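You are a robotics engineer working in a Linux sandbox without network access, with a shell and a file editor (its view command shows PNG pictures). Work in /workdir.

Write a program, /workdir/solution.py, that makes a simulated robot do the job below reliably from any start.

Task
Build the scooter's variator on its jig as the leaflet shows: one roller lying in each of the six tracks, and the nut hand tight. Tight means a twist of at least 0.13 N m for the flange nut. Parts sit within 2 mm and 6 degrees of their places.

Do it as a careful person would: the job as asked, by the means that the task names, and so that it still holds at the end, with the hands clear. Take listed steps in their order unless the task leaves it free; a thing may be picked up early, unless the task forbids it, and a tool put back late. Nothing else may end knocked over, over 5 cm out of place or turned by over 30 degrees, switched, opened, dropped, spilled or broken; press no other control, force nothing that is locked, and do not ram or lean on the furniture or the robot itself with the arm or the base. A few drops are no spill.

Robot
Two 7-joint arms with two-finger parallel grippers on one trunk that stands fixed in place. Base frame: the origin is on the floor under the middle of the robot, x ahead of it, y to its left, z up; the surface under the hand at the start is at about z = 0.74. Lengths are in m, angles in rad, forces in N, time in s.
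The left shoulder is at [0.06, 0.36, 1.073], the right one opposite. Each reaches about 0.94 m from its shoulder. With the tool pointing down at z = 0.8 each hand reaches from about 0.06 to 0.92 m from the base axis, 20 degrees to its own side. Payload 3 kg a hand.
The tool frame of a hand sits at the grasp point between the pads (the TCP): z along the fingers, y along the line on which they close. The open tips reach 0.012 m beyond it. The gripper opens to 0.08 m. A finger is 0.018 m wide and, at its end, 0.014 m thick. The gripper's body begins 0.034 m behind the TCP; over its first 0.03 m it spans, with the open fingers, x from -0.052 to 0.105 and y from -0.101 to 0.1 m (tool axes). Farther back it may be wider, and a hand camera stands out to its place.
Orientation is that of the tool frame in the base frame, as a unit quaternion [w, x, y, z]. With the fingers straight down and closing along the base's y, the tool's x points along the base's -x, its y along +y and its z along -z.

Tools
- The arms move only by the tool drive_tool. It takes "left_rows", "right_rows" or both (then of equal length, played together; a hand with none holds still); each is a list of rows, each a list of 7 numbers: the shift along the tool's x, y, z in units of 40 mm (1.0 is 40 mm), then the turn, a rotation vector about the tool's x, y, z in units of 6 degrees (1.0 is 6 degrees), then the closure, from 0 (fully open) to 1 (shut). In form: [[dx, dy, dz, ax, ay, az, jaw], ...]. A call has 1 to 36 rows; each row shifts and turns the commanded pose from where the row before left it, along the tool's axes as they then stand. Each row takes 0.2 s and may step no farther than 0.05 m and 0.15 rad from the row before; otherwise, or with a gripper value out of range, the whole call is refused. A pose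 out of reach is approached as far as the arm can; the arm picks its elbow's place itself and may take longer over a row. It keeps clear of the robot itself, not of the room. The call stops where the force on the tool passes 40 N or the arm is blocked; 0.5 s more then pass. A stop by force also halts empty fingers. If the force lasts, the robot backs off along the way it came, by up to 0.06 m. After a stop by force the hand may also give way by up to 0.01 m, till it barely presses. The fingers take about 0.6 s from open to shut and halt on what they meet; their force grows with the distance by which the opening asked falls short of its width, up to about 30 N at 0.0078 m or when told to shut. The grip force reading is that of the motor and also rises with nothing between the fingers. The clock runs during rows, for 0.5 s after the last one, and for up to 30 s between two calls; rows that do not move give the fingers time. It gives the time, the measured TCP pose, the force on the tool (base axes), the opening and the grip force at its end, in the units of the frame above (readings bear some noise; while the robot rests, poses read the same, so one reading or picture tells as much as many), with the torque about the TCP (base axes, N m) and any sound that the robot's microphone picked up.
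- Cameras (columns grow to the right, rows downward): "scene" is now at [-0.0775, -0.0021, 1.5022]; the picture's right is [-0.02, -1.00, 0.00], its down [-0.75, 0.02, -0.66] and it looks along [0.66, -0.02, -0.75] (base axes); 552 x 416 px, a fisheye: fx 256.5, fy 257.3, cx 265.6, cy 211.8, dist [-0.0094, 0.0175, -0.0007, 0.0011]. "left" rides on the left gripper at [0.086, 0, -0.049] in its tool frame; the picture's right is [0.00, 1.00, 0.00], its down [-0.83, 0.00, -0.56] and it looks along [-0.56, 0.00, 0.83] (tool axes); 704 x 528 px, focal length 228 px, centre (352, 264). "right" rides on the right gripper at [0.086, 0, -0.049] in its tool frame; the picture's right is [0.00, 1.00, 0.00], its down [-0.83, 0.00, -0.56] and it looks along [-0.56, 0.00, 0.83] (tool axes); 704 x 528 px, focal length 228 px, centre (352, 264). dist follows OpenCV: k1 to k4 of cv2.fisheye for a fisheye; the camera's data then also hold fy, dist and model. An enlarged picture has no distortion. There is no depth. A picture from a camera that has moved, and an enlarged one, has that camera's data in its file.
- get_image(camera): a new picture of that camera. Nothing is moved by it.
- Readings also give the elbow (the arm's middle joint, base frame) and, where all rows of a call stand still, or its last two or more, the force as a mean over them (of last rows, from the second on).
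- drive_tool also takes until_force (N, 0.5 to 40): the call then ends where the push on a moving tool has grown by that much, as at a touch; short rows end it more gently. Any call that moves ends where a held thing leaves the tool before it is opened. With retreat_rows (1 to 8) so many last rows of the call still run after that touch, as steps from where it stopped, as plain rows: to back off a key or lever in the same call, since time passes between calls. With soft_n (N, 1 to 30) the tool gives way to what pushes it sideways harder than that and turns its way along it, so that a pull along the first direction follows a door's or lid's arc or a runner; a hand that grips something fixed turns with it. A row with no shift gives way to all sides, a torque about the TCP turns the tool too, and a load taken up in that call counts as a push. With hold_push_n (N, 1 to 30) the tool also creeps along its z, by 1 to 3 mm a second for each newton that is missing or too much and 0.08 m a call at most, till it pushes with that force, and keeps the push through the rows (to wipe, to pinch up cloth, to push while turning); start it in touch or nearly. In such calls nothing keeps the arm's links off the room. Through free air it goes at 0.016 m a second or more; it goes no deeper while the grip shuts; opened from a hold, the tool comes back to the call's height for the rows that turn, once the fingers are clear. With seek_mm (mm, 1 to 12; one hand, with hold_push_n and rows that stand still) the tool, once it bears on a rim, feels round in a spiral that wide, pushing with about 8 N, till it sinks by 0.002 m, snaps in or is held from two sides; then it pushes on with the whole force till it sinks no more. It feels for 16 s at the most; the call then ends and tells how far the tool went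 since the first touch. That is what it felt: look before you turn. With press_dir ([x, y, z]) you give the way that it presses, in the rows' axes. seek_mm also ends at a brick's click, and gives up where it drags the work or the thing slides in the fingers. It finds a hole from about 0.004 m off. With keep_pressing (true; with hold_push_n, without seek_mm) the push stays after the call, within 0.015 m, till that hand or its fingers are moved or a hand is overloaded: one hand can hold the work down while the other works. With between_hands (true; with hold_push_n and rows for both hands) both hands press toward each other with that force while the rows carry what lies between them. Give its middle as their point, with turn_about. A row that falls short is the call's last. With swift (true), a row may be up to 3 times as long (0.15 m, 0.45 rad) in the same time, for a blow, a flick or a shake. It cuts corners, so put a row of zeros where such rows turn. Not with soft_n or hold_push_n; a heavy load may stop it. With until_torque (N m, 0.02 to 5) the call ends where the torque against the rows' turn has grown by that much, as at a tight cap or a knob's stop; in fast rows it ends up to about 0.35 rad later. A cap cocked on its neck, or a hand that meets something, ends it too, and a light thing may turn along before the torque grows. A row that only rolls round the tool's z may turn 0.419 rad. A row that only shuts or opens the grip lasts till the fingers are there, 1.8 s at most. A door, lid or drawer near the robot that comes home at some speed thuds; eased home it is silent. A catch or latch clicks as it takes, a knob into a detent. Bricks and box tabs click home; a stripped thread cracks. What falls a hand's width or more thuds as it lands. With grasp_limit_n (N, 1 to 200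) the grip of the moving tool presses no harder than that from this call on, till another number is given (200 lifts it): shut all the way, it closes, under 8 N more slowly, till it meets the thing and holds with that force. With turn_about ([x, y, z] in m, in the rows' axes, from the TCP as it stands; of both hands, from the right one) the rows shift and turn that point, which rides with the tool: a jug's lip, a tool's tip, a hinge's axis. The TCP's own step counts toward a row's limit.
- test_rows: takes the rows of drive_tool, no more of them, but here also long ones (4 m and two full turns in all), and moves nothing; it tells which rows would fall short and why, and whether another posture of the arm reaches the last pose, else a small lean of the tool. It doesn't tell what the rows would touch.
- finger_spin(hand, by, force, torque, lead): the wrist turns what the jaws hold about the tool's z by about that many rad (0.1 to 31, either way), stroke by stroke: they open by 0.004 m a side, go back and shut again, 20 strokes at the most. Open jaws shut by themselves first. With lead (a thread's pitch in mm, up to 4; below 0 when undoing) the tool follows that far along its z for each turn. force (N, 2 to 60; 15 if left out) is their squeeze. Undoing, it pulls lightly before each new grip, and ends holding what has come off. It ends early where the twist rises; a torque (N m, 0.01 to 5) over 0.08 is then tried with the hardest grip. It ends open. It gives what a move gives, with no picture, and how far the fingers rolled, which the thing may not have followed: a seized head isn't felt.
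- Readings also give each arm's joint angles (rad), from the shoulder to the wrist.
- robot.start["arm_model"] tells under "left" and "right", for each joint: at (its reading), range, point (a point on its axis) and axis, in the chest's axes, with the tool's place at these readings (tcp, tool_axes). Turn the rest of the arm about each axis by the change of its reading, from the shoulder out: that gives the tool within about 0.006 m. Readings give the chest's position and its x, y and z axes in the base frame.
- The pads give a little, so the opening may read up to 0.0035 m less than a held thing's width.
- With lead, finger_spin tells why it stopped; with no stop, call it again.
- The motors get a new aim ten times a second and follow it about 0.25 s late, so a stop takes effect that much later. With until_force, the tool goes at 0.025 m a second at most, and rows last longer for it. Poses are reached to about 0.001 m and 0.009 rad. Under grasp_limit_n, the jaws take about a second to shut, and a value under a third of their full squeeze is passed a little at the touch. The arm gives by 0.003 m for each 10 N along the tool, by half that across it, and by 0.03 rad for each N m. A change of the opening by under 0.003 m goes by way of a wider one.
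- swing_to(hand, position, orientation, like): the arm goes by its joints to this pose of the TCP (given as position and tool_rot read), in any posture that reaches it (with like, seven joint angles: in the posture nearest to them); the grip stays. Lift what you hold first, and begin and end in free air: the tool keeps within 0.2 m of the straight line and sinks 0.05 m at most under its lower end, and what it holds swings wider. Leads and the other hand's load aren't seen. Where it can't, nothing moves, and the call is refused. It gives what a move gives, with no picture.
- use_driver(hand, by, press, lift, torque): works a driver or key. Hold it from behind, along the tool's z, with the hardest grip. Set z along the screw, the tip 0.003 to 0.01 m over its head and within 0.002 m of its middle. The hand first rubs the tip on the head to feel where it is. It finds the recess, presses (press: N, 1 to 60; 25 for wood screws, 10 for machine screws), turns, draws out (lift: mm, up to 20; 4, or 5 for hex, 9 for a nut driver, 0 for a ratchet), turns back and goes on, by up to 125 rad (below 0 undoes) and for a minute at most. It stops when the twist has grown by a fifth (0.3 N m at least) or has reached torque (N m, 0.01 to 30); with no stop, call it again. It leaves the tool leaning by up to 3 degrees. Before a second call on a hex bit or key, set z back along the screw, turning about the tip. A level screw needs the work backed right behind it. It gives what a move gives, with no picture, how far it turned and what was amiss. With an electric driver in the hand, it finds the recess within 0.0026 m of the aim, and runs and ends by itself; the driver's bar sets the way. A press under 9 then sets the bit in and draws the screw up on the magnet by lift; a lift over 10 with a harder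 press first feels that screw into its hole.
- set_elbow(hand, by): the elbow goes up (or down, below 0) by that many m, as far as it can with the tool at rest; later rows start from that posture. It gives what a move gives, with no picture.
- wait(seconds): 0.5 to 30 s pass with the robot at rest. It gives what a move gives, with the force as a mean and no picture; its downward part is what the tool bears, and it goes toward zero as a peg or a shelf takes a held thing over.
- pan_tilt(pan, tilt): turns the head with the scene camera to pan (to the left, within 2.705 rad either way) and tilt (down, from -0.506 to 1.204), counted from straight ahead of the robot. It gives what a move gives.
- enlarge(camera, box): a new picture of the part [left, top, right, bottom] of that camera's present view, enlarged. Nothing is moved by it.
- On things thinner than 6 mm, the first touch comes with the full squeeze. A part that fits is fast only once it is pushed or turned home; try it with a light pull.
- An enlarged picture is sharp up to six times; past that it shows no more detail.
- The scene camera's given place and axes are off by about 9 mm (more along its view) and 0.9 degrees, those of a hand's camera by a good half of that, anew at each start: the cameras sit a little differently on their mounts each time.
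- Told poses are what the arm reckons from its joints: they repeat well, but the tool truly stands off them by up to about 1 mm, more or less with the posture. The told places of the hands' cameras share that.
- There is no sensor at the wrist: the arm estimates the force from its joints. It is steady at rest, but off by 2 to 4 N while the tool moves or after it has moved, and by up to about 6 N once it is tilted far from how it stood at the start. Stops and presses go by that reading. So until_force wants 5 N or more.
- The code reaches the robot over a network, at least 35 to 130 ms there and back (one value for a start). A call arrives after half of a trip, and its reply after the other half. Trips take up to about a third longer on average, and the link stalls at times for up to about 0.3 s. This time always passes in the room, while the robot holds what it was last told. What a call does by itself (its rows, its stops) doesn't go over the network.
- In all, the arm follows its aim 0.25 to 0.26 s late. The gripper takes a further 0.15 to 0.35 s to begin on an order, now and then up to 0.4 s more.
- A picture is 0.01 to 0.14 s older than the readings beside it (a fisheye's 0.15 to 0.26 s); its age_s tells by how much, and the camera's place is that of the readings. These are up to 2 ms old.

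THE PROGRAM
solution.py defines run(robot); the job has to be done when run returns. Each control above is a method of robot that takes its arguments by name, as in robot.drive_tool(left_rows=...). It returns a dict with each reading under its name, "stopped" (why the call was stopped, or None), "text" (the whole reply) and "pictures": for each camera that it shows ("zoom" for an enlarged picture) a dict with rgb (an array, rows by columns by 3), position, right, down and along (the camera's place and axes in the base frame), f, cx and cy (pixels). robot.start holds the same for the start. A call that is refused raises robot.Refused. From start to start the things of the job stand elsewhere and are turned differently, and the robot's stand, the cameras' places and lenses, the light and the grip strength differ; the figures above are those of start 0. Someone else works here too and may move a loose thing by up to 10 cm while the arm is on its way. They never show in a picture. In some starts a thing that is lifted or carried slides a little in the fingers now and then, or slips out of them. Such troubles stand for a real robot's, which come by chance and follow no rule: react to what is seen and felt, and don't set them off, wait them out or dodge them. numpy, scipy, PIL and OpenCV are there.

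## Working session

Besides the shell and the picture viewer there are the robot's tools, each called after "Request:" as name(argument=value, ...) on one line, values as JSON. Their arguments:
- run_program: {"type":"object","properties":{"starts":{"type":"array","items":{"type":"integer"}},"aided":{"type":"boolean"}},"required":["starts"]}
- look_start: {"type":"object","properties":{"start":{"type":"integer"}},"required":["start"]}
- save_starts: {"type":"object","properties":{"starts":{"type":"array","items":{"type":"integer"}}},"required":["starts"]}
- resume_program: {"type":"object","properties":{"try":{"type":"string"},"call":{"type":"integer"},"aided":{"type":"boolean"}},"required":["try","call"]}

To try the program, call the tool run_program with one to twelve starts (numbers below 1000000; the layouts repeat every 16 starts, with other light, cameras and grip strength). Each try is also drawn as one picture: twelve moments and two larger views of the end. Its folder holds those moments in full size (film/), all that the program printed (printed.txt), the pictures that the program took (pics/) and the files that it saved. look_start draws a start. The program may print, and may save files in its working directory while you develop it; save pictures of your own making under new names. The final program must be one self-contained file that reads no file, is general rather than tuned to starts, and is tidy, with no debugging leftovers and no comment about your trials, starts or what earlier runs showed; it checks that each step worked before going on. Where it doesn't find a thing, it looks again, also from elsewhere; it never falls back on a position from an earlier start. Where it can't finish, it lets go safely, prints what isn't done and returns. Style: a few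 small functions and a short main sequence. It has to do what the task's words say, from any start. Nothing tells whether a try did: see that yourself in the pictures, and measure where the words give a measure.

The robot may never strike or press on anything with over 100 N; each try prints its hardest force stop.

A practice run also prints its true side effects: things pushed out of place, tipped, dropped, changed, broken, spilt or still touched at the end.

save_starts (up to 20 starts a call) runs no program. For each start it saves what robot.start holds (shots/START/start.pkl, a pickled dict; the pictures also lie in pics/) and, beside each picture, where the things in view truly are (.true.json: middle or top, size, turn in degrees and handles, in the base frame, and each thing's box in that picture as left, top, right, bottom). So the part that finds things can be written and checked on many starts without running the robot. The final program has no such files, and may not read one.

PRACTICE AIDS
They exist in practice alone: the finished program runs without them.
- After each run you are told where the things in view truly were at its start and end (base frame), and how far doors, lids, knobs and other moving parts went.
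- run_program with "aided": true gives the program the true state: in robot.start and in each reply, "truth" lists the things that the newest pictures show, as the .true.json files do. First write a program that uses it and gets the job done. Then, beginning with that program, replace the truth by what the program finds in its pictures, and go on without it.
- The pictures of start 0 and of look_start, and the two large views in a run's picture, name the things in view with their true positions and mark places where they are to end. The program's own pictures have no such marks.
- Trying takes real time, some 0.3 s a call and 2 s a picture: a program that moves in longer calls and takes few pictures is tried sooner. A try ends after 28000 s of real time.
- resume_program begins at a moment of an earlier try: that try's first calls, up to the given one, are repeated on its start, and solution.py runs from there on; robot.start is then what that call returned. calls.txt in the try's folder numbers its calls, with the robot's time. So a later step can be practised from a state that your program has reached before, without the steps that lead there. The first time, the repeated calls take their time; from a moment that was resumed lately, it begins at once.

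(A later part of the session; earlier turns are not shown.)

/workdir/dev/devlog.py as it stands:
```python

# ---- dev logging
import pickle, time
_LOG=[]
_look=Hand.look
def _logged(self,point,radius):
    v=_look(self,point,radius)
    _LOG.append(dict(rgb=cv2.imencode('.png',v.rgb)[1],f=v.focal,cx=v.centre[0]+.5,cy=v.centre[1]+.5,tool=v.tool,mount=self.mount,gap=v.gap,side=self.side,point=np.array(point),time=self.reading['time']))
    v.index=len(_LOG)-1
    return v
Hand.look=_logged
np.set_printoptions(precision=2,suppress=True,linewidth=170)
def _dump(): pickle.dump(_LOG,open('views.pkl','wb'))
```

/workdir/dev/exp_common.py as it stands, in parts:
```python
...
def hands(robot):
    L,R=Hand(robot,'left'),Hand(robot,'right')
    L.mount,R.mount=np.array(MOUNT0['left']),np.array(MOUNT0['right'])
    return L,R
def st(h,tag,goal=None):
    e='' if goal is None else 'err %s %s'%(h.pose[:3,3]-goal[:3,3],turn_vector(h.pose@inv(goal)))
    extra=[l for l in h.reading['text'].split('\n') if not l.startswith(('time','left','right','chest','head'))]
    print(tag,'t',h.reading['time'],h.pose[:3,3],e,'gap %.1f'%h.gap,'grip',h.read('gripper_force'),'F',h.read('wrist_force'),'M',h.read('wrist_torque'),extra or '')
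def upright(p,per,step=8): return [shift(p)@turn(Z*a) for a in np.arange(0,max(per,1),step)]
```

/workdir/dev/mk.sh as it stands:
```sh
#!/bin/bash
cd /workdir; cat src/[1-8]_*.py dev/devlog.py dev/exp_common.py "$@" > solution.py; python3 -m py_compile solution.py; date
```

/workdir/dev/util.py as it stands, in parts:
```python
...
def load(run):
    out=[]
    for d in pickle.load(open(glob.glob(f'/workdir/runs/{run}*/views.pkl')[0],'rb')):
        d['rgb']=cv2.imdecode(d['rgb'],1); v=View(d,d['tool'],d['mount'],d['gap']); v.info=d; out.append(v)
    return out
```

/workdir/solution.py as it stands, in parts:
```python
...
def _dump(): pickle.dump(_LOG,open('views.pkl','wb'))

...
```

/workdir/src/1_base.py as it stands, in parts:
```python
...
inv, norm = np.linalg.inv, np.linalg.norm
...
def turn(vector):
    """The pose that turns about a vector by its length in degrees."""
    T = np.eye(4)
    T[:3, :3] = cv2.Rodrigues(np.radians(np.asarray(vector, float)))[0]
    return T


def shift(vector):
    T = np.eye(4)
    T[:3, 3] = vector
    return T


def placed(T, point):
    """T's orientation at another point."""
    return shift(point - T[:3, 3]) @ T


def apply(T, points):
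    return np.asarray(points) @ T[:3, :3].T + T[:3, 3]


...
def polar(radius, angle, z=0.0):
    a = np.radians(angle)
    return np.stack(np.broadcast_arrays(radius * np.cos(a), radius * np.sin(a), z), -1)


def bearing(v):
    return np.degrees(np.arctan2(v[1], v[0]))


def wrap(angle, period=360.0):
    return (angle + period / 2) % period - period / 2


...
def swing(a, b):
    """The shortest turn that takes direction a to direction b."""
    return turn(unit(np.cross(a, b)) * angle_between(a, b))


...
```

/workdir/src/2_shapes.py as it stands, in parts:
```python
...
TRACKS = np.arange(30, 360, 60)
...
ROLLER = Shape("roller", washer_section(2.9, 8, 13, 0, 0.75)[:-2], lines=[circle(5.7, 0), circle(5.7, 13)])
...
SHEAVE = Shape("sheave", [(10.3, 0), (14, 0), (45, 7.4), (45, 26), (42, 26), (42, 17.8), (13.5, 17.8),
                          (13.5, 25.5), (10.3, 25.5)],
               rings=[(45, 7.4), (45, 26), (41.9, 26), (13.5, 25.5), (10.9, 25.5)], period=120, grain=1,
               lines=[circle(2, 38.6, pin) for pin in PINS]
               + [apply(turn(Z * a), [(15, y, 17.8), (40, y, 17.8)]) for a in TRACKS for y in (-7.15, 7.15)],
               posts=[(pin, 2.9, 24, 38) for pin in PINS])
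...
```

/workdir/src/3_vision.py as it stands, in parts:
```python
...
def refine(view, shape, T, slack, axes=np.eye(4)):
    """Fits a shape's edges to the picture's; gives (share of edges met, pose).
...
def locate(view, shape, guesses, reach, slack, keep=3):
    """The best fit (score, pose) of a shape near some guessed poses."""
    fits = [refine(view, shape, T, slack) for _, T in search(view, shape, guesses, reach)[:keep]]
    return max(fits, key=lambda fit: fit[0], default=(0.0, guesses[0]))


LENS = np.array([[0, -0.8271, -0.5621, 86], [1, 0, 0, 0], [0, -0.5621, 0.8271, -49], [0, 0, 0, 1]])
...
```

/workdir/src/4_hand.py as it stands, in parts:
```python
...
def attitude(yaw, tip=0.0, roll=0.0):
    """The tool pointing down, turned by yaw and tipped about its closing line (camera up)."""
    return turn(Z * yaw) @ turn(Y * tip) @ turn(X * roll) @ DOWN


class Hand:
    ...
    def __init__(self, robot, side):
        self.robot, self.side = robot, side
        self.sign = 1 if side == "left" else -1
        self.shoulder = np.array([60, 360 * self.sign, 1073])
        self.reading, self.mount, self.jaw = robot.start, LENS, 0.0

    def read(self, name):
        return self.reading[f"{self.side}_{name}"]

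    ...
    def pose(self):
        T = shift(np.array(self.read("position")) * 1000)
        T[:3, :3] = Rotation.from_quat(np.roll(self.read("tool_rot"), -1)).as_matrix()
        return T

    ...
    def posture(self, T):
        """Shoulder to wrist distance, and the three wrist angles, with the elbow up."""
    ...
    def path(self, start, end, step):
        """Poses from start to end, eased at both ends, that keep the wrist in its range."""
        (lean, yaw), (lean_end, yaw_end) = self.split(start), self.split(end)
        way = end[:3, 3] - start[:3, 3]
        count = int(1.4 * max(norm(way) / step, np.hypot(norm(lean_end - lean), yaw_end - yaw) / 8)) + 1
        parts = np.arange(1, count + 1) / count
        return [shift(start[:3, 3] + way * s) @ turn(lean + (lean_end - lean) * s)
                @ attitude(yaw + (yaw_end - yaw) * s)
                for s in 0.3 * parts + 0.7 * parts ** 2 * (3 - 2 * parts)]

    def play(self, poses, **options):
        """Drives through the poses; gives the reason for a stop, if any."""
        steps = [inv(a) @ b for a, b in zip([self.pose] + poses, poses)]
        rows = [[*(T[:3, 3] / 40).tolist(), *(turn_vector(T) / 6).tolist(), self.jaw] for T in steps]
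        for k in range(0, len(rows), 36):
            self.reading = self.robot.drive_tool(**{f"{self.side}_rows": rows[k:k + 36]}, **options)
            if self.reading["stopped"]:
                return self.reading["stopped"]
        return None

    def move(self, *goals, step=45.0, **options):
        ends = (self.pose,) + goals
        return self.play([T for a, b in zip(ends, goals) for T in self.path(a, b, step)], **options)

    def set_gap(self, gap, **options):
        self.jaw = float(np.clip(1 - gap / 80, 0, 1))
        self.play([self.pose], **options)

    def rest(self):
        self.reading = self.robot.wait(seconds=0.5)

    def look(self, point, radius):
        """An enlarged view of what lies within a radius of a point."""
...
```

View /workdir/start0/pics/000_scene.png

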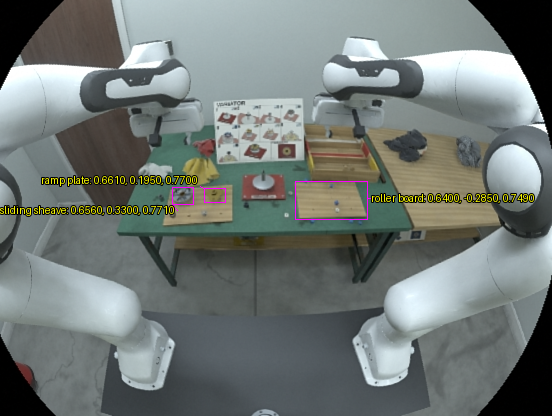

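```bash
cd /workdir && ls runs/006_start0 shots/0 shots/0/pics && cat runs/006_start0/printed.txt | tail -60 && python3 -c "
import json
d=json.load(open('shots/0/pics/000_scene.true.json'))
print(json.dumps(d)[:3000])" && python3 dev/topview.py
```

```text
runs/006_start0:
calls.txt
film
film.png
pics
printed.txt
solution.py
views.pkl

shots/0:
pics
start.pkl

shots/0/pics:
000_left.json
000_left.png
000_left.true.json
000_right.json
000_right.png
000_right.true.json
000_scene.json
000_scene.png
000_scene.true.json
arrive t 2.8 [560.1  59.8 850. ] err [ 0.1 -0.2  0. ] [ 0.11  0.11 -0.11] gap 80.0 grip 0.0 F [-1.1, 0.0, -0.3] M [0.03, -0.17, 0.02] 
rest t 3.9 [560.   59.9 850. ] err [ 0.  -0.1  0. ] [0.11 0.11 0.  ] gap 80.0 grip 0.1 F [-1.3, -0.4, -0.1] M [0.09, -0.2, 0.04] 
again t 4.7 [560.1  59.9 850. ] err [ 0.1 -0.1  0. ] [0.11 0.11 0.  ] gap 80.0 grip 0.0 F [-1.3, -0.3, -0.4] M [0.09, -0.18, 0.04] 
again t 5.4 [560.   59.9 850. ] err [ 0.  -0.1  0. ] [0.11 0.11 0.  ] gap 80.0 grip 0.1 F [-1.2, -0.6, -0.2] M [0.12, -0.18, 0.05] 
again t 6.2 [560.   60.1 850.1] err [0.  0.1 0.1] [-0.46 -0.46 -0.  ] gap 80.0 grip 0.1 F [-0.3, -0.5, 0.6] M [0.14, -0.12, 0.03] 
x-0.3 t 7.0 [559.9  60.  850. ]  gap 80.0 grip 0.1 F [-0.1, -0.2, 0.4] M [0.09, -0.1, 0.03] 
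x-0.3 t 7.9 [559.9  60.  850. ]  gap 80.0 grip 0.1 F [-0.2, -0.2, 0.7] M [0.09, -0.12, 0.02] 
x-0.3 t 8.7 [559.1  60.  850.1]  gap 80.0 grip 0.1 F [-0.7, 0.2, 0.0] M [0.04, -0.17, 0.03] 
zero t 9.5 [559.1  60.1 850. ]  gap 80.0 grip 0.1 F [-0.5, 0.2, -0.2] M [0.04, -0.14, 0.03] 
zero t 10.3 [559.1  60.  850. ]  gap 80.0 grip 0.1 F [-0.8, 0.3, 0.0] M [0.03, -0.15, 0.02] 
y-0.3 t 11.7 [559.1  60.1 850. ]  gap 80.0 grip 0.0 F [-0.5, 0.3, 0.1] M [0.04, -0.13, 0.02] 
y-0.3 t 13.1 [559.1  60.1 850. ]  gap 80.0 grip 0.0 F [-0.5, 0.4, 0.5] M [0.02, -0.15, 0.03] 
y-0.3 t 14.5 [559.   59.  850.1]  gap 80.0 grip 0.0 F [-1.0, 0.3, 0.6] M [0.02, -0.17, 0.07] 
gap20 t 16.2 [559.   59.  850.1]  gap 19.8 grip 0.0 F [-0.9, 0.1, 0.6] M [0.04, -0.14, 0.05] 
above t 17.4 [560.5  60.7 764.3]  gap 19.8 grip 0.1 F [-1.0, -0.1, 0.9] M [0.04, -0.12, 0.05] 
touch0 t 21.9 [559.9  60.7 753.1]  gap 19.8 grip 0.1 F [-0.8, -0.1, 0.7] M [-0.09, -0.19, 0.04] ["stopped in row 19 (left hand): the force on the tool changed by as much as was asked; the commanded pose now lies on the row's line, as far along as the tool got"]
rest t 22.9 [560.   60.7 753.2]  gap 19.8 grip 0.1 F [-0.7, -0.1, 1.1] M [-0.08, -0.19, 0.03] 
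above t 25.7 [560.1  59.4 765.3]  gap 19.8 grip 0.1 F [-1.8, 0.5, 1.6] M [-0.01, -0.28, 0.05] 
touch30 t 29.9 [560.6  59.7 754.2]  gap 19.8 grip 0.1 F [-2.3, -0.8, 2.3] M [0.12, -0.36, 0.02] ["stopped in row 18 (left hand): the force on the tool changed by as much as was asked; the commanded pose now lies on the row's line, as far along as the tool got"]
rest t 31.0 [560.6  59.7 754.2]  gap 19.8 grip 0.1 F [-2.2, -0.9, 2.2] M [0.13, -0.36, 0.02] 
shim 0 0.8252125897784885 [553.26 353.21 761.48] 0.20609154341438696
at t 42.0 [553.8 353.6 769. ] err [0.54 0.39 0.52] [ 0.11  0.   -0.11] gap 33.0 grip 0.1 F [-0.6, -0.1, -0.4] M [0.02, -0.08, 0.03] 
shut t 43.2 [553.8 353.6 769. ] err [0.54 0.39 0.52] [ 0.11  0.   -0.11] gap 25.9 grip 29.9 F [-0.5, -0.1, -0.4] M [0.03, -0.06, 0.03] 
lifted t 47.2 [552.6 353.8 900. ]  gap 25.9 grip 30.3 F [-0.4, 0.6, -0.4] M [-0.08, -0.03, -0.11] 
 held 1 0.81 [ 0.54 -0.41  7.51] [0.23 0.07 7.85] [-1.23  0.1   0.17]
 held 2 0.76 [ 0.54 -0.41  7.51] [0.15 0.09 7.92] [-1.17  0.04  0.01]
hover t 53.8 [714.5  -9.5 858.7] err [-0.1  -0.05 -0.42] [-0.21  0.24 -0.26] gap 25.9 grip 30.4 F [-1.5, -0.2, 0.9] M [0.02, -0.16, -0.05] 
hover t 54.6 [714.6  -9.5 858.8] err [ 0.   -0.05 -0.32] [-0.1   0.25  0.31] gap 25.9 grip 29.6 F [-1.7, 0.0, 1.0] M [-0.01, -0.18, -0.01] 
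down t 58.9 [714.9  -9.5 822.7] err [ 0.3  -0.05  0.58] [ 0.24 -0.1  -0.03] gap 25.9 grip 30.0 F [0.3, 0.3, 0.7] M [-0.05, -0.09, 0.03] 
open t 60.1 [715.   -9.5 822.7] err [ 0.4  -0.05  0.58] [ 0.13 -0.1  -0.03] gap 32.0 grip 0.1 F [0.2, 0.3, 0.6] M [-0.07, -0.09, 0.0] 
 seated 4 0.48597488890593105 [-1.2   0.16 48.13] 2.0431382672209066
sleeve 5 0.6255023878986171 [657.45 434.16 738.71] 0.6885740338390401
at t 75.3 [657.4 434.3 770.5] err [-0.05  0.14  0.79] [-0.34  0.   -0.46] gap 25.9 grip 0.2 F [-0.8, -0.1, 0.5] M [0.03, -0.03, -0.01] 
shut t 76.3 [657.8 434.4 769.6] err [ 0.35  0.24 -0.11] [-0.34  0.   -0.46] gap 19.2 grip 30.3 F [-1.1, 0.3, 1.3] M [-0.07, -0.12, -0.05] 
lifted t 80.1 [657.7 433.6 900. ]  gap 19.2 grip 30.0 F [-0.2, 0.2, -1.5] M [0.04, 0.04, 0.01] 
 held 6 0.77 [-0.05  0.05 31.79] [-0.32  0.34 30.93] [-0.3  -0.21 -0.05]
 held 7 0.77 [-0.05  0.05 31.79] [-0.37  0.36 30.99] [-0.28 -0.15  0.03]
hover t 87.1 [713.9  -9.5 882.6] err [-0.22 -0.01  0.41] [ 0.09  0.14 -0.03] gap 19.2 grip 29.4 F [-1.0, 0.9, -0.2] M [-0.08, -0.08, -0.07] 
hover t 87.8 [713.9 -10.3 882.6] err [-0.22 -0.81  0.41] [ 0.09  0.14 -0.03] gap 19.2 grip 29.7 F [-0.7, -0.1, 0.6] M [0.04, -0.05, -0.09] 
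down t 94.0 [714.5  -9.5 826.7] err [ 0.38 -0.01  0.51] [-0.49 -0.31 -0.14] gap 19.2 grip 29.7 F [3.4, -0.2, 1.7] M [-0.01, -0.07, 0.12] 
open t 95.2 [713.9  -8.9 825.8] err [-0.22  0.59 -0.39] [-0.49 -0.31 -0.14] gap 25.3 grip 0.1 F [-1.6, -1.1, 1.0] M [0.1, -0.26, 0.16] 
 seated 9 0.44997704122297894 [-2.54 -0.28 50.57] 2.5931654258166112
sheave 10 0.8770826905243732 [655.28 330.17 751.75] 63.860864788220205
at t 109.8 [655.5 330.4 782.5] err [ 0.22  0.23 -0.25] [-0.24  0.22  0.04] gap 32.8 grip 0.1 F [-1.0, 0.0, 0.4] M [0.04, -0.12, 0.1] 
shut t 111.0 [655.4 330.1 782.5] err [ 0.12 -0.07 -0.25] [-0.24  0.22  0.04] gap 26.7 grip 30.1 F [-1.1, -0.8, -0.1] M [0.05, -0.06, 0.07] 
lifted t 114.9 [654.9 329.8 900.5]  gap 26.7 grip 30.3 F [-0.8, 0.5, -2.3] M [-0.01, -0.16, -0.01] 
 held 11 0.8 [ 0.11 -0.09 30.75] [ 0.19  0.15 31.23] [ 0.06  0.17 -0.  ]
 held 12 0.81 [ 0.11 -0.09 30.75] [ 0.23  0.16 31.23] [ 0.04  0.21 -0.01]
hover t 121.0 [714.7  -9.4 882.2] err [ 0.03  0.12 -0.23] [-0.1   0.58 -0.25] gap 26.7 grip 30.2 F [-0.6, 0.1, -1.6] M [-0.02, -0.09, 0.02] 
hover t 121.8 [714.8  -9.3 882.9] err [0.13 0.22 0.47] [-0.1  -0.11  0.32] gap 26.7 grip 29.7 F [-1.1, -0.8, -1.8] M [0.06, -0.11, 0.02] 
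down t 128.3 [714.8 -10.1 821.8] err [ 0.13 -0.58 -0.63] [-0.1   0.01  0.32] gap 26.7 grip 29.7 F [-1.2, 0.0, -0.8] M [-0.1, -0.22, 0.11] 
open t 129.5 [714.8 -10.  821.8] err [ 0.13 -0.48 -0.63] [-0.1   0.01  0.32] gap 31.7 grip 0.1 F [0.0, 0.7, 0.4] M [-0.15, -0.11, 0.07] 
 seated 14 0.71951873870114 [-0.27 -0.53 49.16] 0.3015585254081344
{"time_s": 0.0, "things": [{"name": "dark shim", "centre": [0.554, 0.353, 0.763], "size": [0.027, 0.026, 0.002], "yaw": -86.0, "tilt": 0, "foot_top_z": [0.762, 0.764]}, {"name": "steel sleeve", "centre": [0.658, 0.434, 0.754], "size": [0.02, 0.02, 0.028], "yaw": 30.0, "tilt": 0, "foot_top_z": [0.74, 0.768]}, {"name": "sliding sheave", "centre": [0.656, 0.33, 0.771], "size": [0.09, 0.09, 0.039], "yaw": -86.0, "tilt": 0, "foot_top_z": [0.752, 0.791], "box": [172, 187, 193, 204]}, {"name": "ramp plate", "centre": [0.661, 0.195, 0.77], "size": [0.082, 0.077, 0.013], "yaw": -86.0, "tilt": 0, "foot_top_z": [0.764, 0.777], "box": [204, 188, 225, 202]}, {"name": "bright washer", "centre": [0.563, 0.224, 0.763], "size": [0.022, 0.021, 0.002], "yaw": -86.0, "tilt": 0, "foot_top_z": [0.762, 0.764]}, {"name": "roller weight", "centre": [0.511, -0.388, 0.748], "size": [0.016, 0.013, 0.016], "yaw": 154.0, "tilt": 0, "foot_top_z": [0.74, 0.756]}, {"name": "roller weight", "centre": [0.524, -0.195, 0.748], "size": [0.016, 0.013, 0.016], "yaw": -29.0, "tilt": 0, "foot_top_z": [0.74, 0.756]}, {"name": "roller weight", "centre": [0.606, -0.306, 0.76], "size": [0.016, 0.013, 0.016], "yaw": 102.0, "tilt": 5, "foot_top_z": [0.751, 0.769]}, {"name": "roller weight", "centre": [0.739, -0.196, 0.76], "size": [0.016, 0.013, 0.016], "yaw": 149.0, "tilt": 6, "foot_top_z": [0.751, 0.769]}, {"name": "roller weight", "centre": [0.52, -0.35, 0.748], "size": [0.016,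 0.013, 0.016], "yaw": 170.0, "tilt": 0, "foot_top_z": [0.74, 0.756]}, {"name": "roller weight", "centre": [0.706, -0.304, 0.76], "size": [0.016, 0.013, 0.016], "yaw": 156.0, "tilt": 28, "foot_top_z": [0.749, 0.771]}, {"name": "guide bush", "centre": [0.564, -0.299, 0.759], "size": [0.016, 0.016, 0.015], "yaw": 157.0, "tilt": 0, "foot_top_z": [0.752, 0.767]}, {"name": "guide bush", "centre": [0.671, -0.122, 0.747], "size": [0.016, 0.016, 0.015], "yaw": -77.0, "tilt": 0, "foot_top_z": [0.74, 0.755]}, {"name": "guide bush", "centre": [0.551, -0.096, 0.747], "size": [0.016, 0.016, 0.015], "yaw": 28.0, "tilt": 0, "foot_top_z": [0.74, 0.755]}, {"name": "flange nut", "centre": [0.614, 0.061, 0.747], "size": [0.023, 0.023, 0.014], "yaw": -14.0, "tilt": 0, "foot_top_z": [0.74, 0.754]}, {"name": "roller board", "centre": [0.64, -0.285, 0.749], "size": [0.28, 0.2, 0.019], "yaw": -90.0, "tilt": 0, "foot_top_z": [0.74, 0.759], "box": [295, 181, 367, 219]}]}
0 jig~ 0.725 -0.011 174 154 dL 0.761 dR 0.751 [0.5051, 0.2484, 1.1326] [0.5384, -0.2447, 1.1268] [-0.024, 0.852] 227.5 227.5
1 jig~ 0.769 -0.011 178 158 dL 0.8 dR 0.79 [0.5365, 0.1604, 1.0459] [0.4823, -0.2589, 1.0416] [-0.08, 0.709] 227.5 227.5
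2 jig~ 0.769 -0.068 180 162 dL 0.828 dR 0.767 [0.6605, 0.1029, 1.1297] [0.5387, -0.3396, 1.0708] [-0.136, 0.607] 227.5 227.5
3 jig~ 0.813 -0.006 176 158 dL 0.837 dR 0.832 [0.5679, 0.1713, 1.0344] [0.5962, -0.3516, 1.1186] [0.264, 0.632] 227.5 227.5
4 jig~ 0.809 0.036 176 154 dL 0.816 dR 0.847 [0.5938, 0.2754, 1.1308] [0.4978, -0.1665, 1.1207] [-0.187, 0.866] 227.5 227.5
5 jig~ 0.718 0.0 180 160 dL 0.75 dR 0.75 [0.5742, 0.2742, 1.0893] [0.5496, -0.2424, 1.11] [0.112, 0.684] 227.5 227.5
6 jig~ 0.822 -0.094 176 156 dL 0.887 dR 0.807 [0.625, 0.1217, 1.1009] [0.5078, -0.3615, 1.115] [0.258, 0.686] 227.5 227.5
7 jig~ 0.646 0.029 174 152 dL 0.673 dR 0.703 [0.5032, 0.1856, 1.134] [0.4957, -0.192, 1.0487] [0.045, 0.855] 227.5 227.5
8 jig~ 0.72 -0.1 176 156 dL 0.804 dR 0.709 [0.653, 0.1368, 1.1001] [0.4923, -0.355, 1.0407] [-0.044, 0.944] 227.5 227.5
9 jig~ 0.858 0.004 176 124 dL 0.874 dR 0.877 [0.5406, 0.1928, 1.0934] [0.4527, -0.2612, 1.0354] [-0.33, 0.319] 227.5 227.5
10 jig~ 0.83 -0.105 182 160 dL 0.9 dR 0.811 [0.5853, 0.0959, 1.1128] [0.5538, -0.3667, 1.0981] [-0.066, 0.831] 227.5 227.5
11 jig~ 0.692 -0.092 180 160 dL 0.777 dR 0.686 [0.6437, 0.2145, 1.0473] [0.5422, -0.4038, 1.0838] [-0.148, 0.906] 227.5 227.5
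12 jig~ 0.795 -0.144 172 154 dL 0.891 dR 0.766 [0.4062, 0.0551, 1.1043] [0.6035, -0.3272, 1.0706] [0.035, 0.677] 227.5 227.5
13 jig~ 0.856 -0.091 178 128 dL 0.915 dR 0.84 [0.4232, 0.5702, 1.1202] [0.444, -0.308, 1.1111] [-0.4, 0.595] 227.5 227.5
14 jig~ 0.696 -0.148 180 156 dL 0.814 dR 0.67 [0.4083, 0.0446, 1.0782] [0.5704, -0.3925, 1.0817] [-0.002, 0.892] 227.5 227.5
15 jig~ 0.766 -0.016 176 156 dL 0.8 dR 0.785 [0.6563, 0.2214, 1.0489] [0.5102, -0.2335, 1.0517] [-0.159, 0.745] 227.5 227.5
```

View /tmp/top0.png

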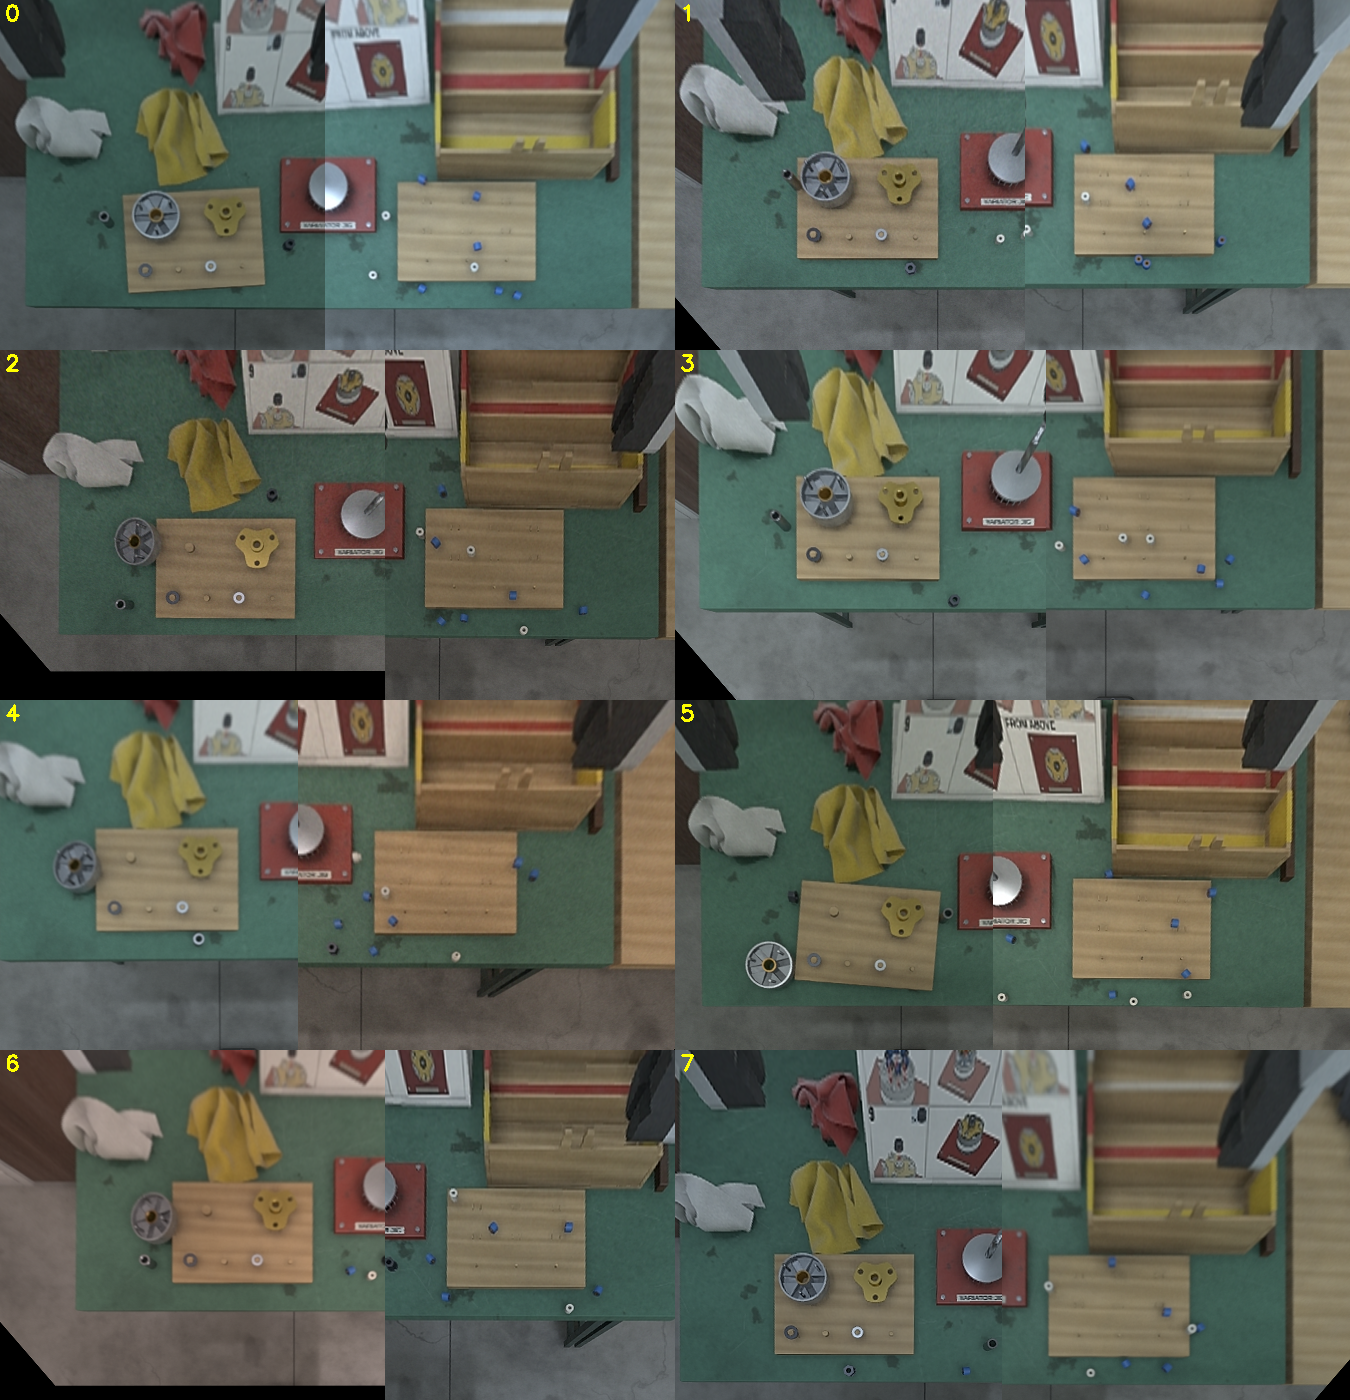

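View /tmp/top1.png

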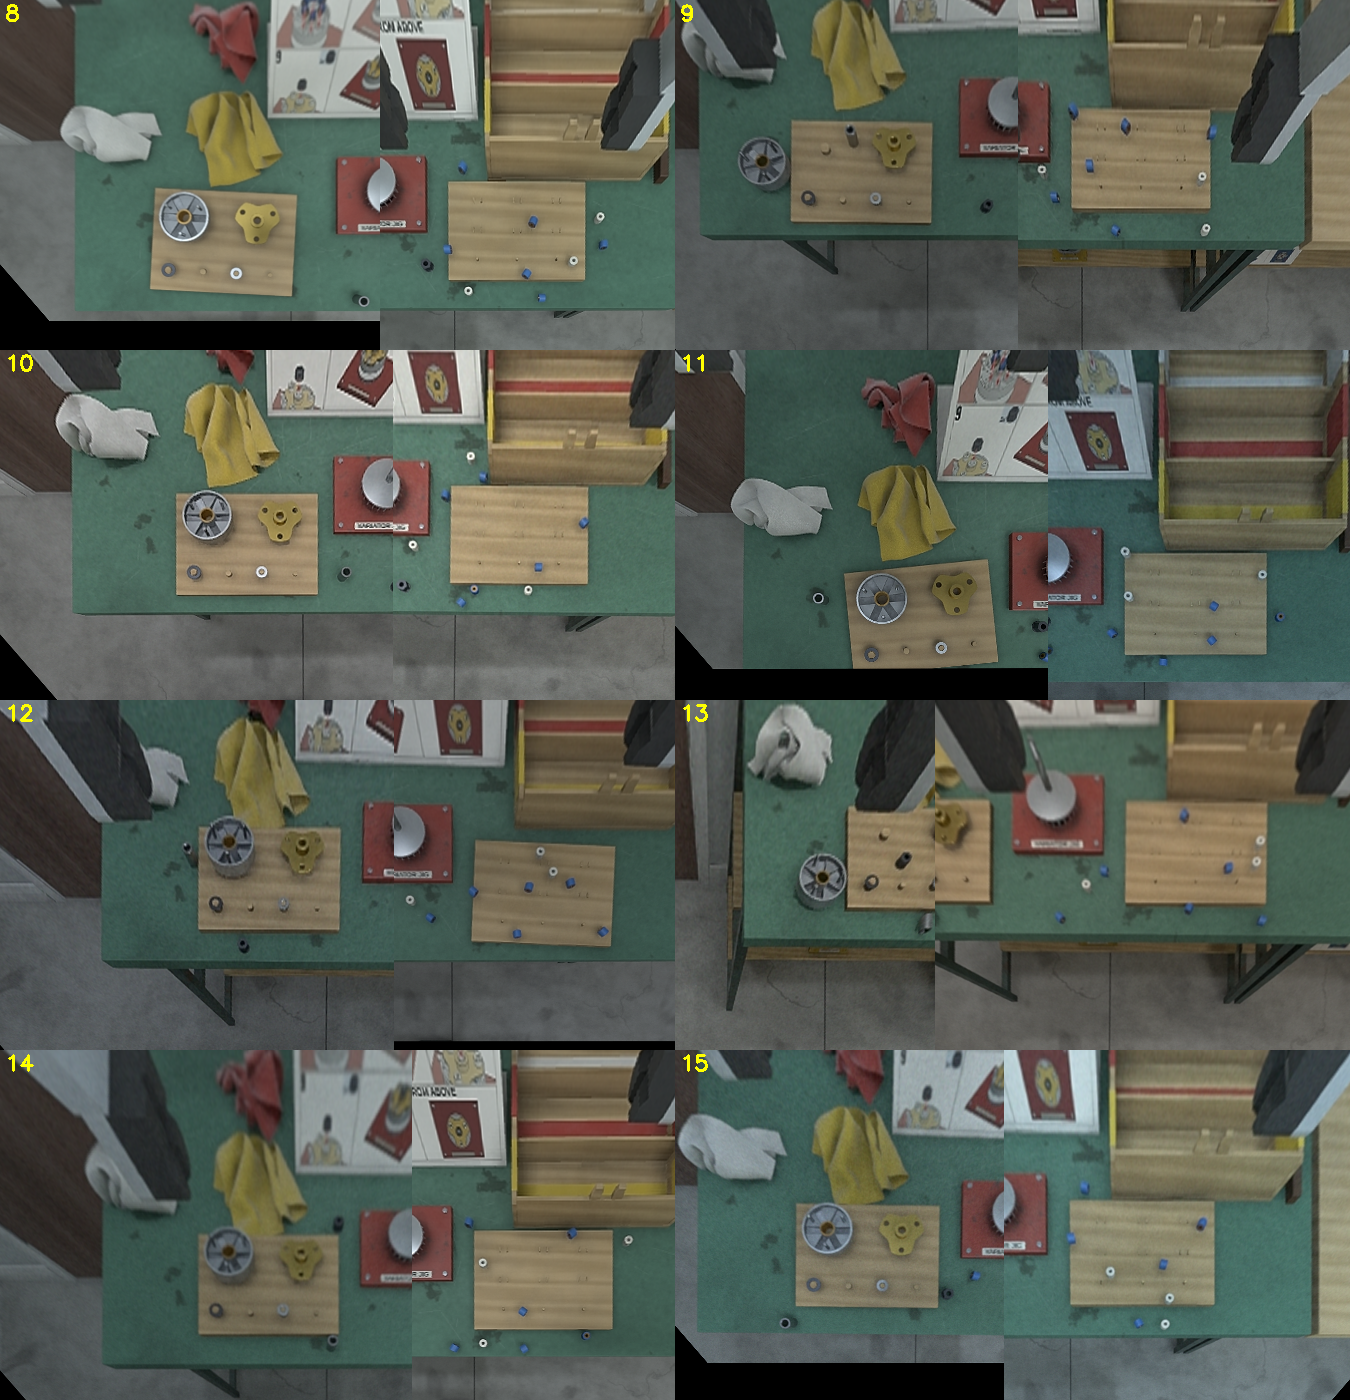

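```bash
cd /workdir && python3 - <<'E'
import re
s=open('src/4_hand.py').read()
s=s.replace('''        self.reading, self.mount, self.jaw = robot.start, LENS, 0.0
''','''        self.reading, self.mount, self.jaw = robot.start, LENS, 0.0
        self.aim = self.pose
''')
s=s.replace('''        count = int(1.4 * max(norm(way) / step, np.hypot(norm(lean_end - lean), yaw_end - yaw) / 8)) + 1
        parts = np.arange(1, count + 1) / count
        return [shift(start[:3, 3] + way * s) @ turn(lean + (lean_end - lean) * s)
                @ attitude(yaw + (yaw_end - yaw) * s)
                for s in 0.3 * parts + 0.7 * parts ** 2 * (3 - 2 * parts)]
''','''        ease = 0.7 if step > 10 else 0.0
        rows = max(norm(way) / step, np.hypot(norm(lean_end - lean), yaw_end - yaw) / 8)
        parts = np.linspace(0, 1, int(rows * (1 + 0.57 * ease)) + 2)[1:]
        return [shift(start[:3, 3] + way * s) @ turn(lean + (lean_end - lean) * s)
                @ attitude(yaw + (yaw_end - yaw) * s)
                for s in (1 - ease) * parts + ease * parts ** 2 * (3 - 2 * parts)]
''')
s=s.replace('''zip([self.pose] + poses, poses)]''','''zip([self.aim] + poses, poses)]''')
s=s.replace('''            if self.reading["stopped"]:
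                return self.reading["stopped"]
        return None
''','''            if self.reading["stopped"]:
                self.aim = self.pose
                return self.reading["stopped"]
        free = not options and norm(steps[-1][:3, 3]) > 2.5
        self.aim = self.pose if free else poses[-1]
        return None
''')
s=s.replace("ends = (self.pose,) + goals","ends = (self.aim,) + goals").replace("self.play([self.pose], **options)","self.play([self.aim], **options)")
open('src/4_hand.py','w').write(s)
E
cat > dev/e2.py <<'E'
def lying(p,az): return shift(p)@turn(Z*az)@turn(Y*90)@shift(-ROLLER.middle)
def body(robot):
    L,R=hands(robot)
    L.move(shift((560,330,950))@attitude(0))
    J=shift((714.8,-9.9,739.8))
    R.move(shift((560,-250,900))@attitude(0),shift((700,-10,900))@attitude(0)); R.rest()
    v=R.look(J[:3,3]+Z*65,55)
    sc,S=locate(v,SHEAVE,upright(J[:3,3]+Z*49.2,120),4,(.3,.3,.5,.3,.3,10)); print('sheave',v.index,sc,S[:3,3]-J[:3,3],bearing(S[:3,0]))
    tr=sorted((bearing(S[:3,0])+TRACKS)%360)
    print(tr)
    tests=[((511,-388,748),'B',0,10,31.5,33,0,3),((524,-195,748),'A',0,0,25,42.5,0,2),((606,-306,760),'B',0,10,31.5,33,1.0,1),((739,-196,760),'A',0,0,25,42.5,1.0,0),((520,-350,748),'B',0,30,31.5,39,0,4),((706,-304,760),'A',0,0,25,42.5,-1.3,5)]
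    for p,kind,tip,roll,r0,zc,err,k in tests:
        p=np.array(p,float); R.jaw=0.2
        R.move(shift(R.aim[:3,3]*[1,1,0]+[0,0,900])@R.aim@shift([0,0,0])@inv(shift((0,0,0))) if 0 else placed(R.aim,R.aim[:3,3]*[1,1,0]+[0,0,900]),shift(p+[20,0,90])@attitude(0)); R.rest()
        v=R.look(p,25)
        sc,T=locate(v,ROLLER,[lying(p,a) for a in range(0,180,10)],6,(3,3,1,8,8,10)); c=apply(T,ROLLER.middle)
        print('roller',v.index,round(sc,2),c,T[:3,2])
        az=bearing(T[:3,2]); yaw=wrap(az-30,180)+30 if kind=='B' else wrap(az+90-30,180)+30
        G=shift(c+Z*8.5)@attitude(yaw); R.jaw=1-24/80
        R.move(shift(Z*25)@G); st(R,'above',shift(Z*25)@G); R.move(G,step=6); st(R,'at',G)
        held=inv(R.pose)@T
        R.set_gap(0); st(R,'shut',G)
        R.move(shift(Z*(890-G[2,3]))@G,step=30); R.rest()
        v=R.look(apply(R.pose@held,ROLLER.middle),20)
        sc,T=locate(v,ROLLER,[v.tool@held],4,(2,2,2,8,8,8)); H=inv(v.tool)@T
        print(' held',v.index,round(sc,2),apply(held,ROLLER.middle),apply(H,ROLLER.middle),held[:3,2],H[:3,2])
        a=tr[k]; cH=apply(H,ROLLER.middle)
        if kind=='B':
            yaw=wrap(a+90-30,180)+30
        else: yaw=wrap(a-30,180)+30
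        A=turn(polar(roll,a+90))@attitude(yaw)
        ax=A[:3,:3]@H[:3,2]; want=polar(1,a+90); want=want*np.sign(want@ax); A=swing(ax,want)@A
        tgt=S[:3,3]+polar(r0,a,zc)+polar(err,a+90)
        G=placed(A,tgt-A[:3,:3]@cH)
        print(' posture',np.array(R.posture(G)))
        R.move(shift(Z*50)@G); st(R,'over',shift(Z*50)@G)
        R.move(G,step=5,until_force=8); st(R,'down',G)
        v=R.look(tgt,45)
        R.set_gap(R.gap+4); st(R,'open',G); R.rest()
        v=R.look(tgt,45)
        R.move(shift(Z*60)@G,step=15); R.jaw=0
        R.move(shift((740,-10,900))@attitude(0)); R.rest()
        v=R.look(J[:3,3]+Z*65,55)
        sc,S=refine(v,SHEAVE,S,(.3,.3,.5,.3,.3,3)); print('sheave',v.index,sc,S[:3,3]-J[:3,3],bearing(S[:3,0]))
        tr=sorted((bearing(S[:3,0])+TRACKS)%360)
        sc,T=locate(v,ROLLER,[lying(S[:3,3]+polar(21.5,a,17.5),a+90)],3,(2,2,2,3,3,3)); c=apply(T,ROLLER.middle)-S[:3,3]
        print(' seated',round(sc,2),'r',np.hypot(*c[:2]),'a',bearing(c)-a,'z',c[2])
E
dev/mk.sh dev/e2.py; tail -3 runs/006_start0/calls.txt
```

```text
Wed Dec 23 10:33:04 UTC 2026
95 133.9 s drive_tool
96 135.0 s wait
97 135.1 s enlarge
```

Request:
resume_program(try="006_start0", call=97)

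```text
start 0: the program crashed; ended at 135 s after 0 calls; force stops 0; side effects: none; picture: runs/007_start0/film.png
truly, at the start (base frame, m): dark shim middle [0.554, 0.353, 0.763], turned -86.0 degrees; steel sleeve middle [0.658, 0.434, 0.754], turned 30.0 degrees; sliding sheave middle [0.656, 0.33, 0.771], turned -86.0 degrees; ramp plate middle [0.661, 0.195, 0.77], turned -86.0 degrees; bright washer middle [0.563, 0.224, 0.763], turned -86.0 degrees; roller weight middle [0.511, -0.388, 0.748], turned 154.0 degrees; roller weight middle [0.524, -0.195, 0.748], turned -29.0 degrees; roller weight middle [0.606, -0.306, 0.76], turned 102.0 degrees; roller weight middle [0.739, -0.196, 0.76], turned 149.0 degrees; roller weight middle [0.52, -0.35, 0.748], turned 170.0 degrees; roller weight middle [0.706, -0.304, 0.76], turned 156.0 degrees; guide bush middle [0.564, -0.299, 0.759], turned 157.0 degrees; guide bush middle [0.671, -0.122, 0.747], turned -77.0 degrees; guide bush middle [0.551, -0.096, 0.747], turned 28.0 degrees; flange nut middle [0.614, 0.061, 0.747], turned -14.0 degrees; roller board middle [0.64, -0.285, 0.749], turned -90.0 degrees
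truly, at the end (base frame, m): dark shim middle [0.715, -0.01, 0.788], turned -86.0 degrees; steel sleeve middle [0.715, -0.01, 0.803], turned 29.0 degrees; sliding sheave middle [0.715, -0.01, 0.808], turned -90.0 degrees; ramp plate middle [0.661, 0.195, 0.77], turned -86.0 degrees; bright washer middle [0.563, 0.224, 0.763], turned -86.0 degrees; roller weight middle [0.511, -0.388, 0.748], turned 154.0 degrees; roller weight middle [0.524, -0.195, 0.748], turned -29.0 degrees; roller weight middle [0.606, -0.306, 0.76], turned 102.0 degrees; roller weight middle [0.739, -0.196, 0.76], turned 149.0 degrees; roller weight middle [0.52, -0.35, 0.748], turned 170.0 degrees; roller weight middle [0.706, -0.304, 0.76], turned 156.0 degrees; guide bush middle [0.564, -0.299, 0.759], turned 157.0 degrees; guide bush middle [0.671, -0.122, 0.747], turned -77.0 degrees; guide bush middle [0.551, -0.096, 0.747], turned 28.0 degrees; flange nut middle [0.579, 0.063, 0.747], turned -20.0 degrees; variator jig middle [0.715, -0.01, 0.792], turned -90.0 degrees
Traceback (most recent call last):
KeyError: 'run'
```

```bash
cd /workdir && grep -q "^def run" dev/exp_common.py || cat >> dev/exp_common.py <<'E'
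def run(robot):
    try: body(robot)
    finally: _dump()
E
dev/mk.sh dev/e2.py; grep -n "^def run" solution.py; ls runs
```

```text
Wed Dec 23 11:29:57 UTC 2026
479:def run(robot):
002_start1
003_start0
004_start0
005_start0
006_start0
007_start0
```

Request:
resume_program(try="006_start0", call=97)

```text
start 0: the program ran to its end; ended at 300 s after 118 calls; force stops 0; side effects: none; picture: runs/008_start0/film.png
truly, at the start (base frame, m): dark shim middle [0.554, 0.353, 0.763], turned -86.0 degrees; steel sleeve middle [0.658, 0.434, 0.754], turned 30.0 degrees; sliding sheave middle [0.656, 0.33, 0.771], turned -86.0 degrees; ramp plate middle [0.661, 0.195, 0.77], turned -86.0 degrees; bright washer middle [0.563, 0.224, 0.763], turned -86.0 degrees; roller weight middle [0.511, -0.388, 0.748], turned 154.0 degrees; roller weight middle [0.524, -0.195, 0.748], turned -29.0 degrees; roller weight middle [0.606, -0.306, 0.76], turned 102.0 degrees; roller weight middle [0.739, -0.196, 0.76], turned 149.0 degrees; roller weight middle [0.52, -0.35, 0.748], turned 170.0 degrees; roller weight middle [0.706, -0.304, 0.76], turned 156.0 degrees; guide bush middle [0.564, -0.299, 0.759], turned 157.0 degrees; guide bush middle [0.671, -0.122, 0.747], turned -77.0 degrees; guide bush middle [0.551, -0.096, 0.747], turned 28.0 degrees; flange nut middle [0.614, 0.061, 0.747], turned -14.0 degrees; roller board middle [0.64, -0.285, 0.749], turned -90.0 degrees
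truly, at the end (base frame, m): steel sleeve middle [0.715, -0.01, 0.803], turned 45.0 degrees; sliding sheave middle [0.715, -0.01, 0.808], turned -76.0 degrees; ramp plate middle [0.661, 0.195, 0.77], turned -86.0 degrees; roller weight middle [0.697, -0.029, 0.811], turned 47.0 degrees; roller weight middle [0.695, -0.004, 0.807], turned -15.0 degrees; roller weight middle [0.708, 0.019, 0.811], turned 120.0 degrees; roller weight middle [0.784, -0.174, 0.748], turned 54.0 degrees; roller weight middle [0.745, -0.02, 0.813], turned 104.0 degrees; guide bush middle [0.671, -0.122, 0.747], turned -77.0 degrees; guide bush middle [0.551, -0.096, 0.747], turned 28.0 degrees; flange nut middle [0.579, 0.063, 0.747], turned -20.0 degrees; variator jig middle [0.715, -0.01, 0.792], turned -90.0 degrees; sheave board middle [0.621, 0.258, 0.753], turned -86.0 degrees; variator leaflet middle [0.993, 0.005, 0.873], turned -87.0 degrees; roller board middle [0.64, -0.285, 0.749], turned -90.0 degrees; yellow wiping cloth middle [0.844, 0.291, 0.756], its own corners [[0.804, 0.328, 0.741], [0.89, 0.298, 0.741], [0.786, 0.236, 0.766], [0.737, 0.33, 0.742]], 32% lying open
p 0.1 F [1.1, -0.2, 0.6] M [0.17, 0.05, -0.02] 
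sheave 20 0.6021419629750413 [ 0.52 -0.17 49.32] 63.44542033229236
 seated 0.13 r 22.6975114050833 a 14.23449795483885 z 17.49269144465859
roller 21 0.68 [ 520.   -349.75  747.9 ] [0.15 0.99 0.04]
above t 257.2 [ 520.3 -349.2  781.6] err [0.3  0.55 0.2 ] [-0.25 -0.06  0.13] gap 24.0 grip 0.1 F [0.5, 0.0, 1.2] M [-0.04, -0.02, -0.03] 
at t 258.8 [ 520.9 -349.1  763.7] err [0.9  0.65 7.3 ] [-0.22 -0.8   0.05] gap 23.2 grip 0.1 F [-5.6, -2.0, 20.8] M [0.18, -0.59, -0.08] 
shut t 260.0 [ 522.9 -349.4  765.6] err [2.9  0.35 9.2 ] [-0.35 -0.3  -0.04] gap 8.6 grip 30.1 F [-1.6, -1.4, 23.9] M [0.05, -0.05, -0.28] 
 held 22 0.37 [ 0.75  1.02 15.79] [ 6.56  0.16 17.09] [-1.   -0.   -0.05] [-0.99 -0.   -0.11]
 posture [645.61  37.95  55.84  -9.38]
over t 265.9 [726.1 -49.6 889.8] err [-0.05 -0.36 -2.3 ] [-0.32  0.35  0.2 ] gap 0.0 grip 22.6 F [1.7, -2.1, -2.0] M [0.31, 0.24, -0.04] 
down t 268.5 [726.2 -48.1 842.7] err [0.05 1.14 0.6 ] [ 0.16 -0.03 -0.05] gap 0.0 grip 22.1 F [1.7, -2.0, 0.8] M [0.3, 0.17, 0.03] 
open t 269.8 [726.4 -49.  843. ] err [0.25 0.24 0.9 ] [ 0.16 -0.11 -0.19] gap 4.0 grip 0.0 F [1.8, -1.3, -0.1] M [0.14, 0.22, 0.17] 
sheave 25 0.6010157903995034 [ 0.76 -0.09 49.34] 63.38590879689907
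 seated 0.12 r 22.36325251389683 a -358.6971783207846 z 17.368191066536497
roller 26 0.67 [ 705.64 -304.73  759.72] [0.4  0.92 0.01]
above t 282.0 [ 705.  -305.2  793.2] err [-0.64 -0.47 -0.02] [-0.2   0.16 -0.14] gap 23.7 grip 0.0 F [0.5, -0.9, 2.2] M [0.03, -0.04, 0.03] 
at t 283.6 [ 707.7 -304.   773. ] err [2.06 0.73 4.78] [ 1.32 -0.98 -0.02] gap 23.7 grip 0.1 F [-1.6, -1.5, 11.3] M [0.64, -0.5, -0.05] 
shut t 285.0 [ 707.7 -304.1  772.9] err [2.06 0.63 4.68] [ 1.43 -1.   -0.02] gap 12.2 grip 30.2 F [-0.7, -0.9, 12.0] M [0.55, -0.43, -0.08] 
 held 27 0.73 [ 1.68 -1.86 13.22] [ 1.36 -0.21 13.8 ] [0.   1.   0.02] [-0.    1.    0.04]
 posture [663.83   1.58  53.74  51.7 ]
over t 290.4 [738.  -22.3 894.9] err [-0.42  0.92 -0.53] [-0.11 -0.07  0.21] gap 12.2 grip 30.5 F [0.5, -1.2, 1.3] M [0.08, 0.11, 0.06] 
down t 293.0 [738.2 -22.3 846.8] err [-0.22  0.92  1.37] [-0.14 -0.18  0.21] gap 12.2 grip 29.8 F [1.8, 0.1, 2.5] M [0.11, 0.14, -0.12] 
open t 294.3 [738.4 -23.5 846.6] err [-0.02 -0.28  1.17] [-0.14 -0.17 -0.26] gap 16.2 grip 0.0 F [1.8, 0.4, 1.9] M [0.05, 0.16, -0.02] 
sheave 30 0.6015767250450544 [ 0.65 -0.08 49.51] 63.402179967622104
 seated 0.16 r 25.85324732396657 a -352.65724350226054 z 18.01794647216866
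```

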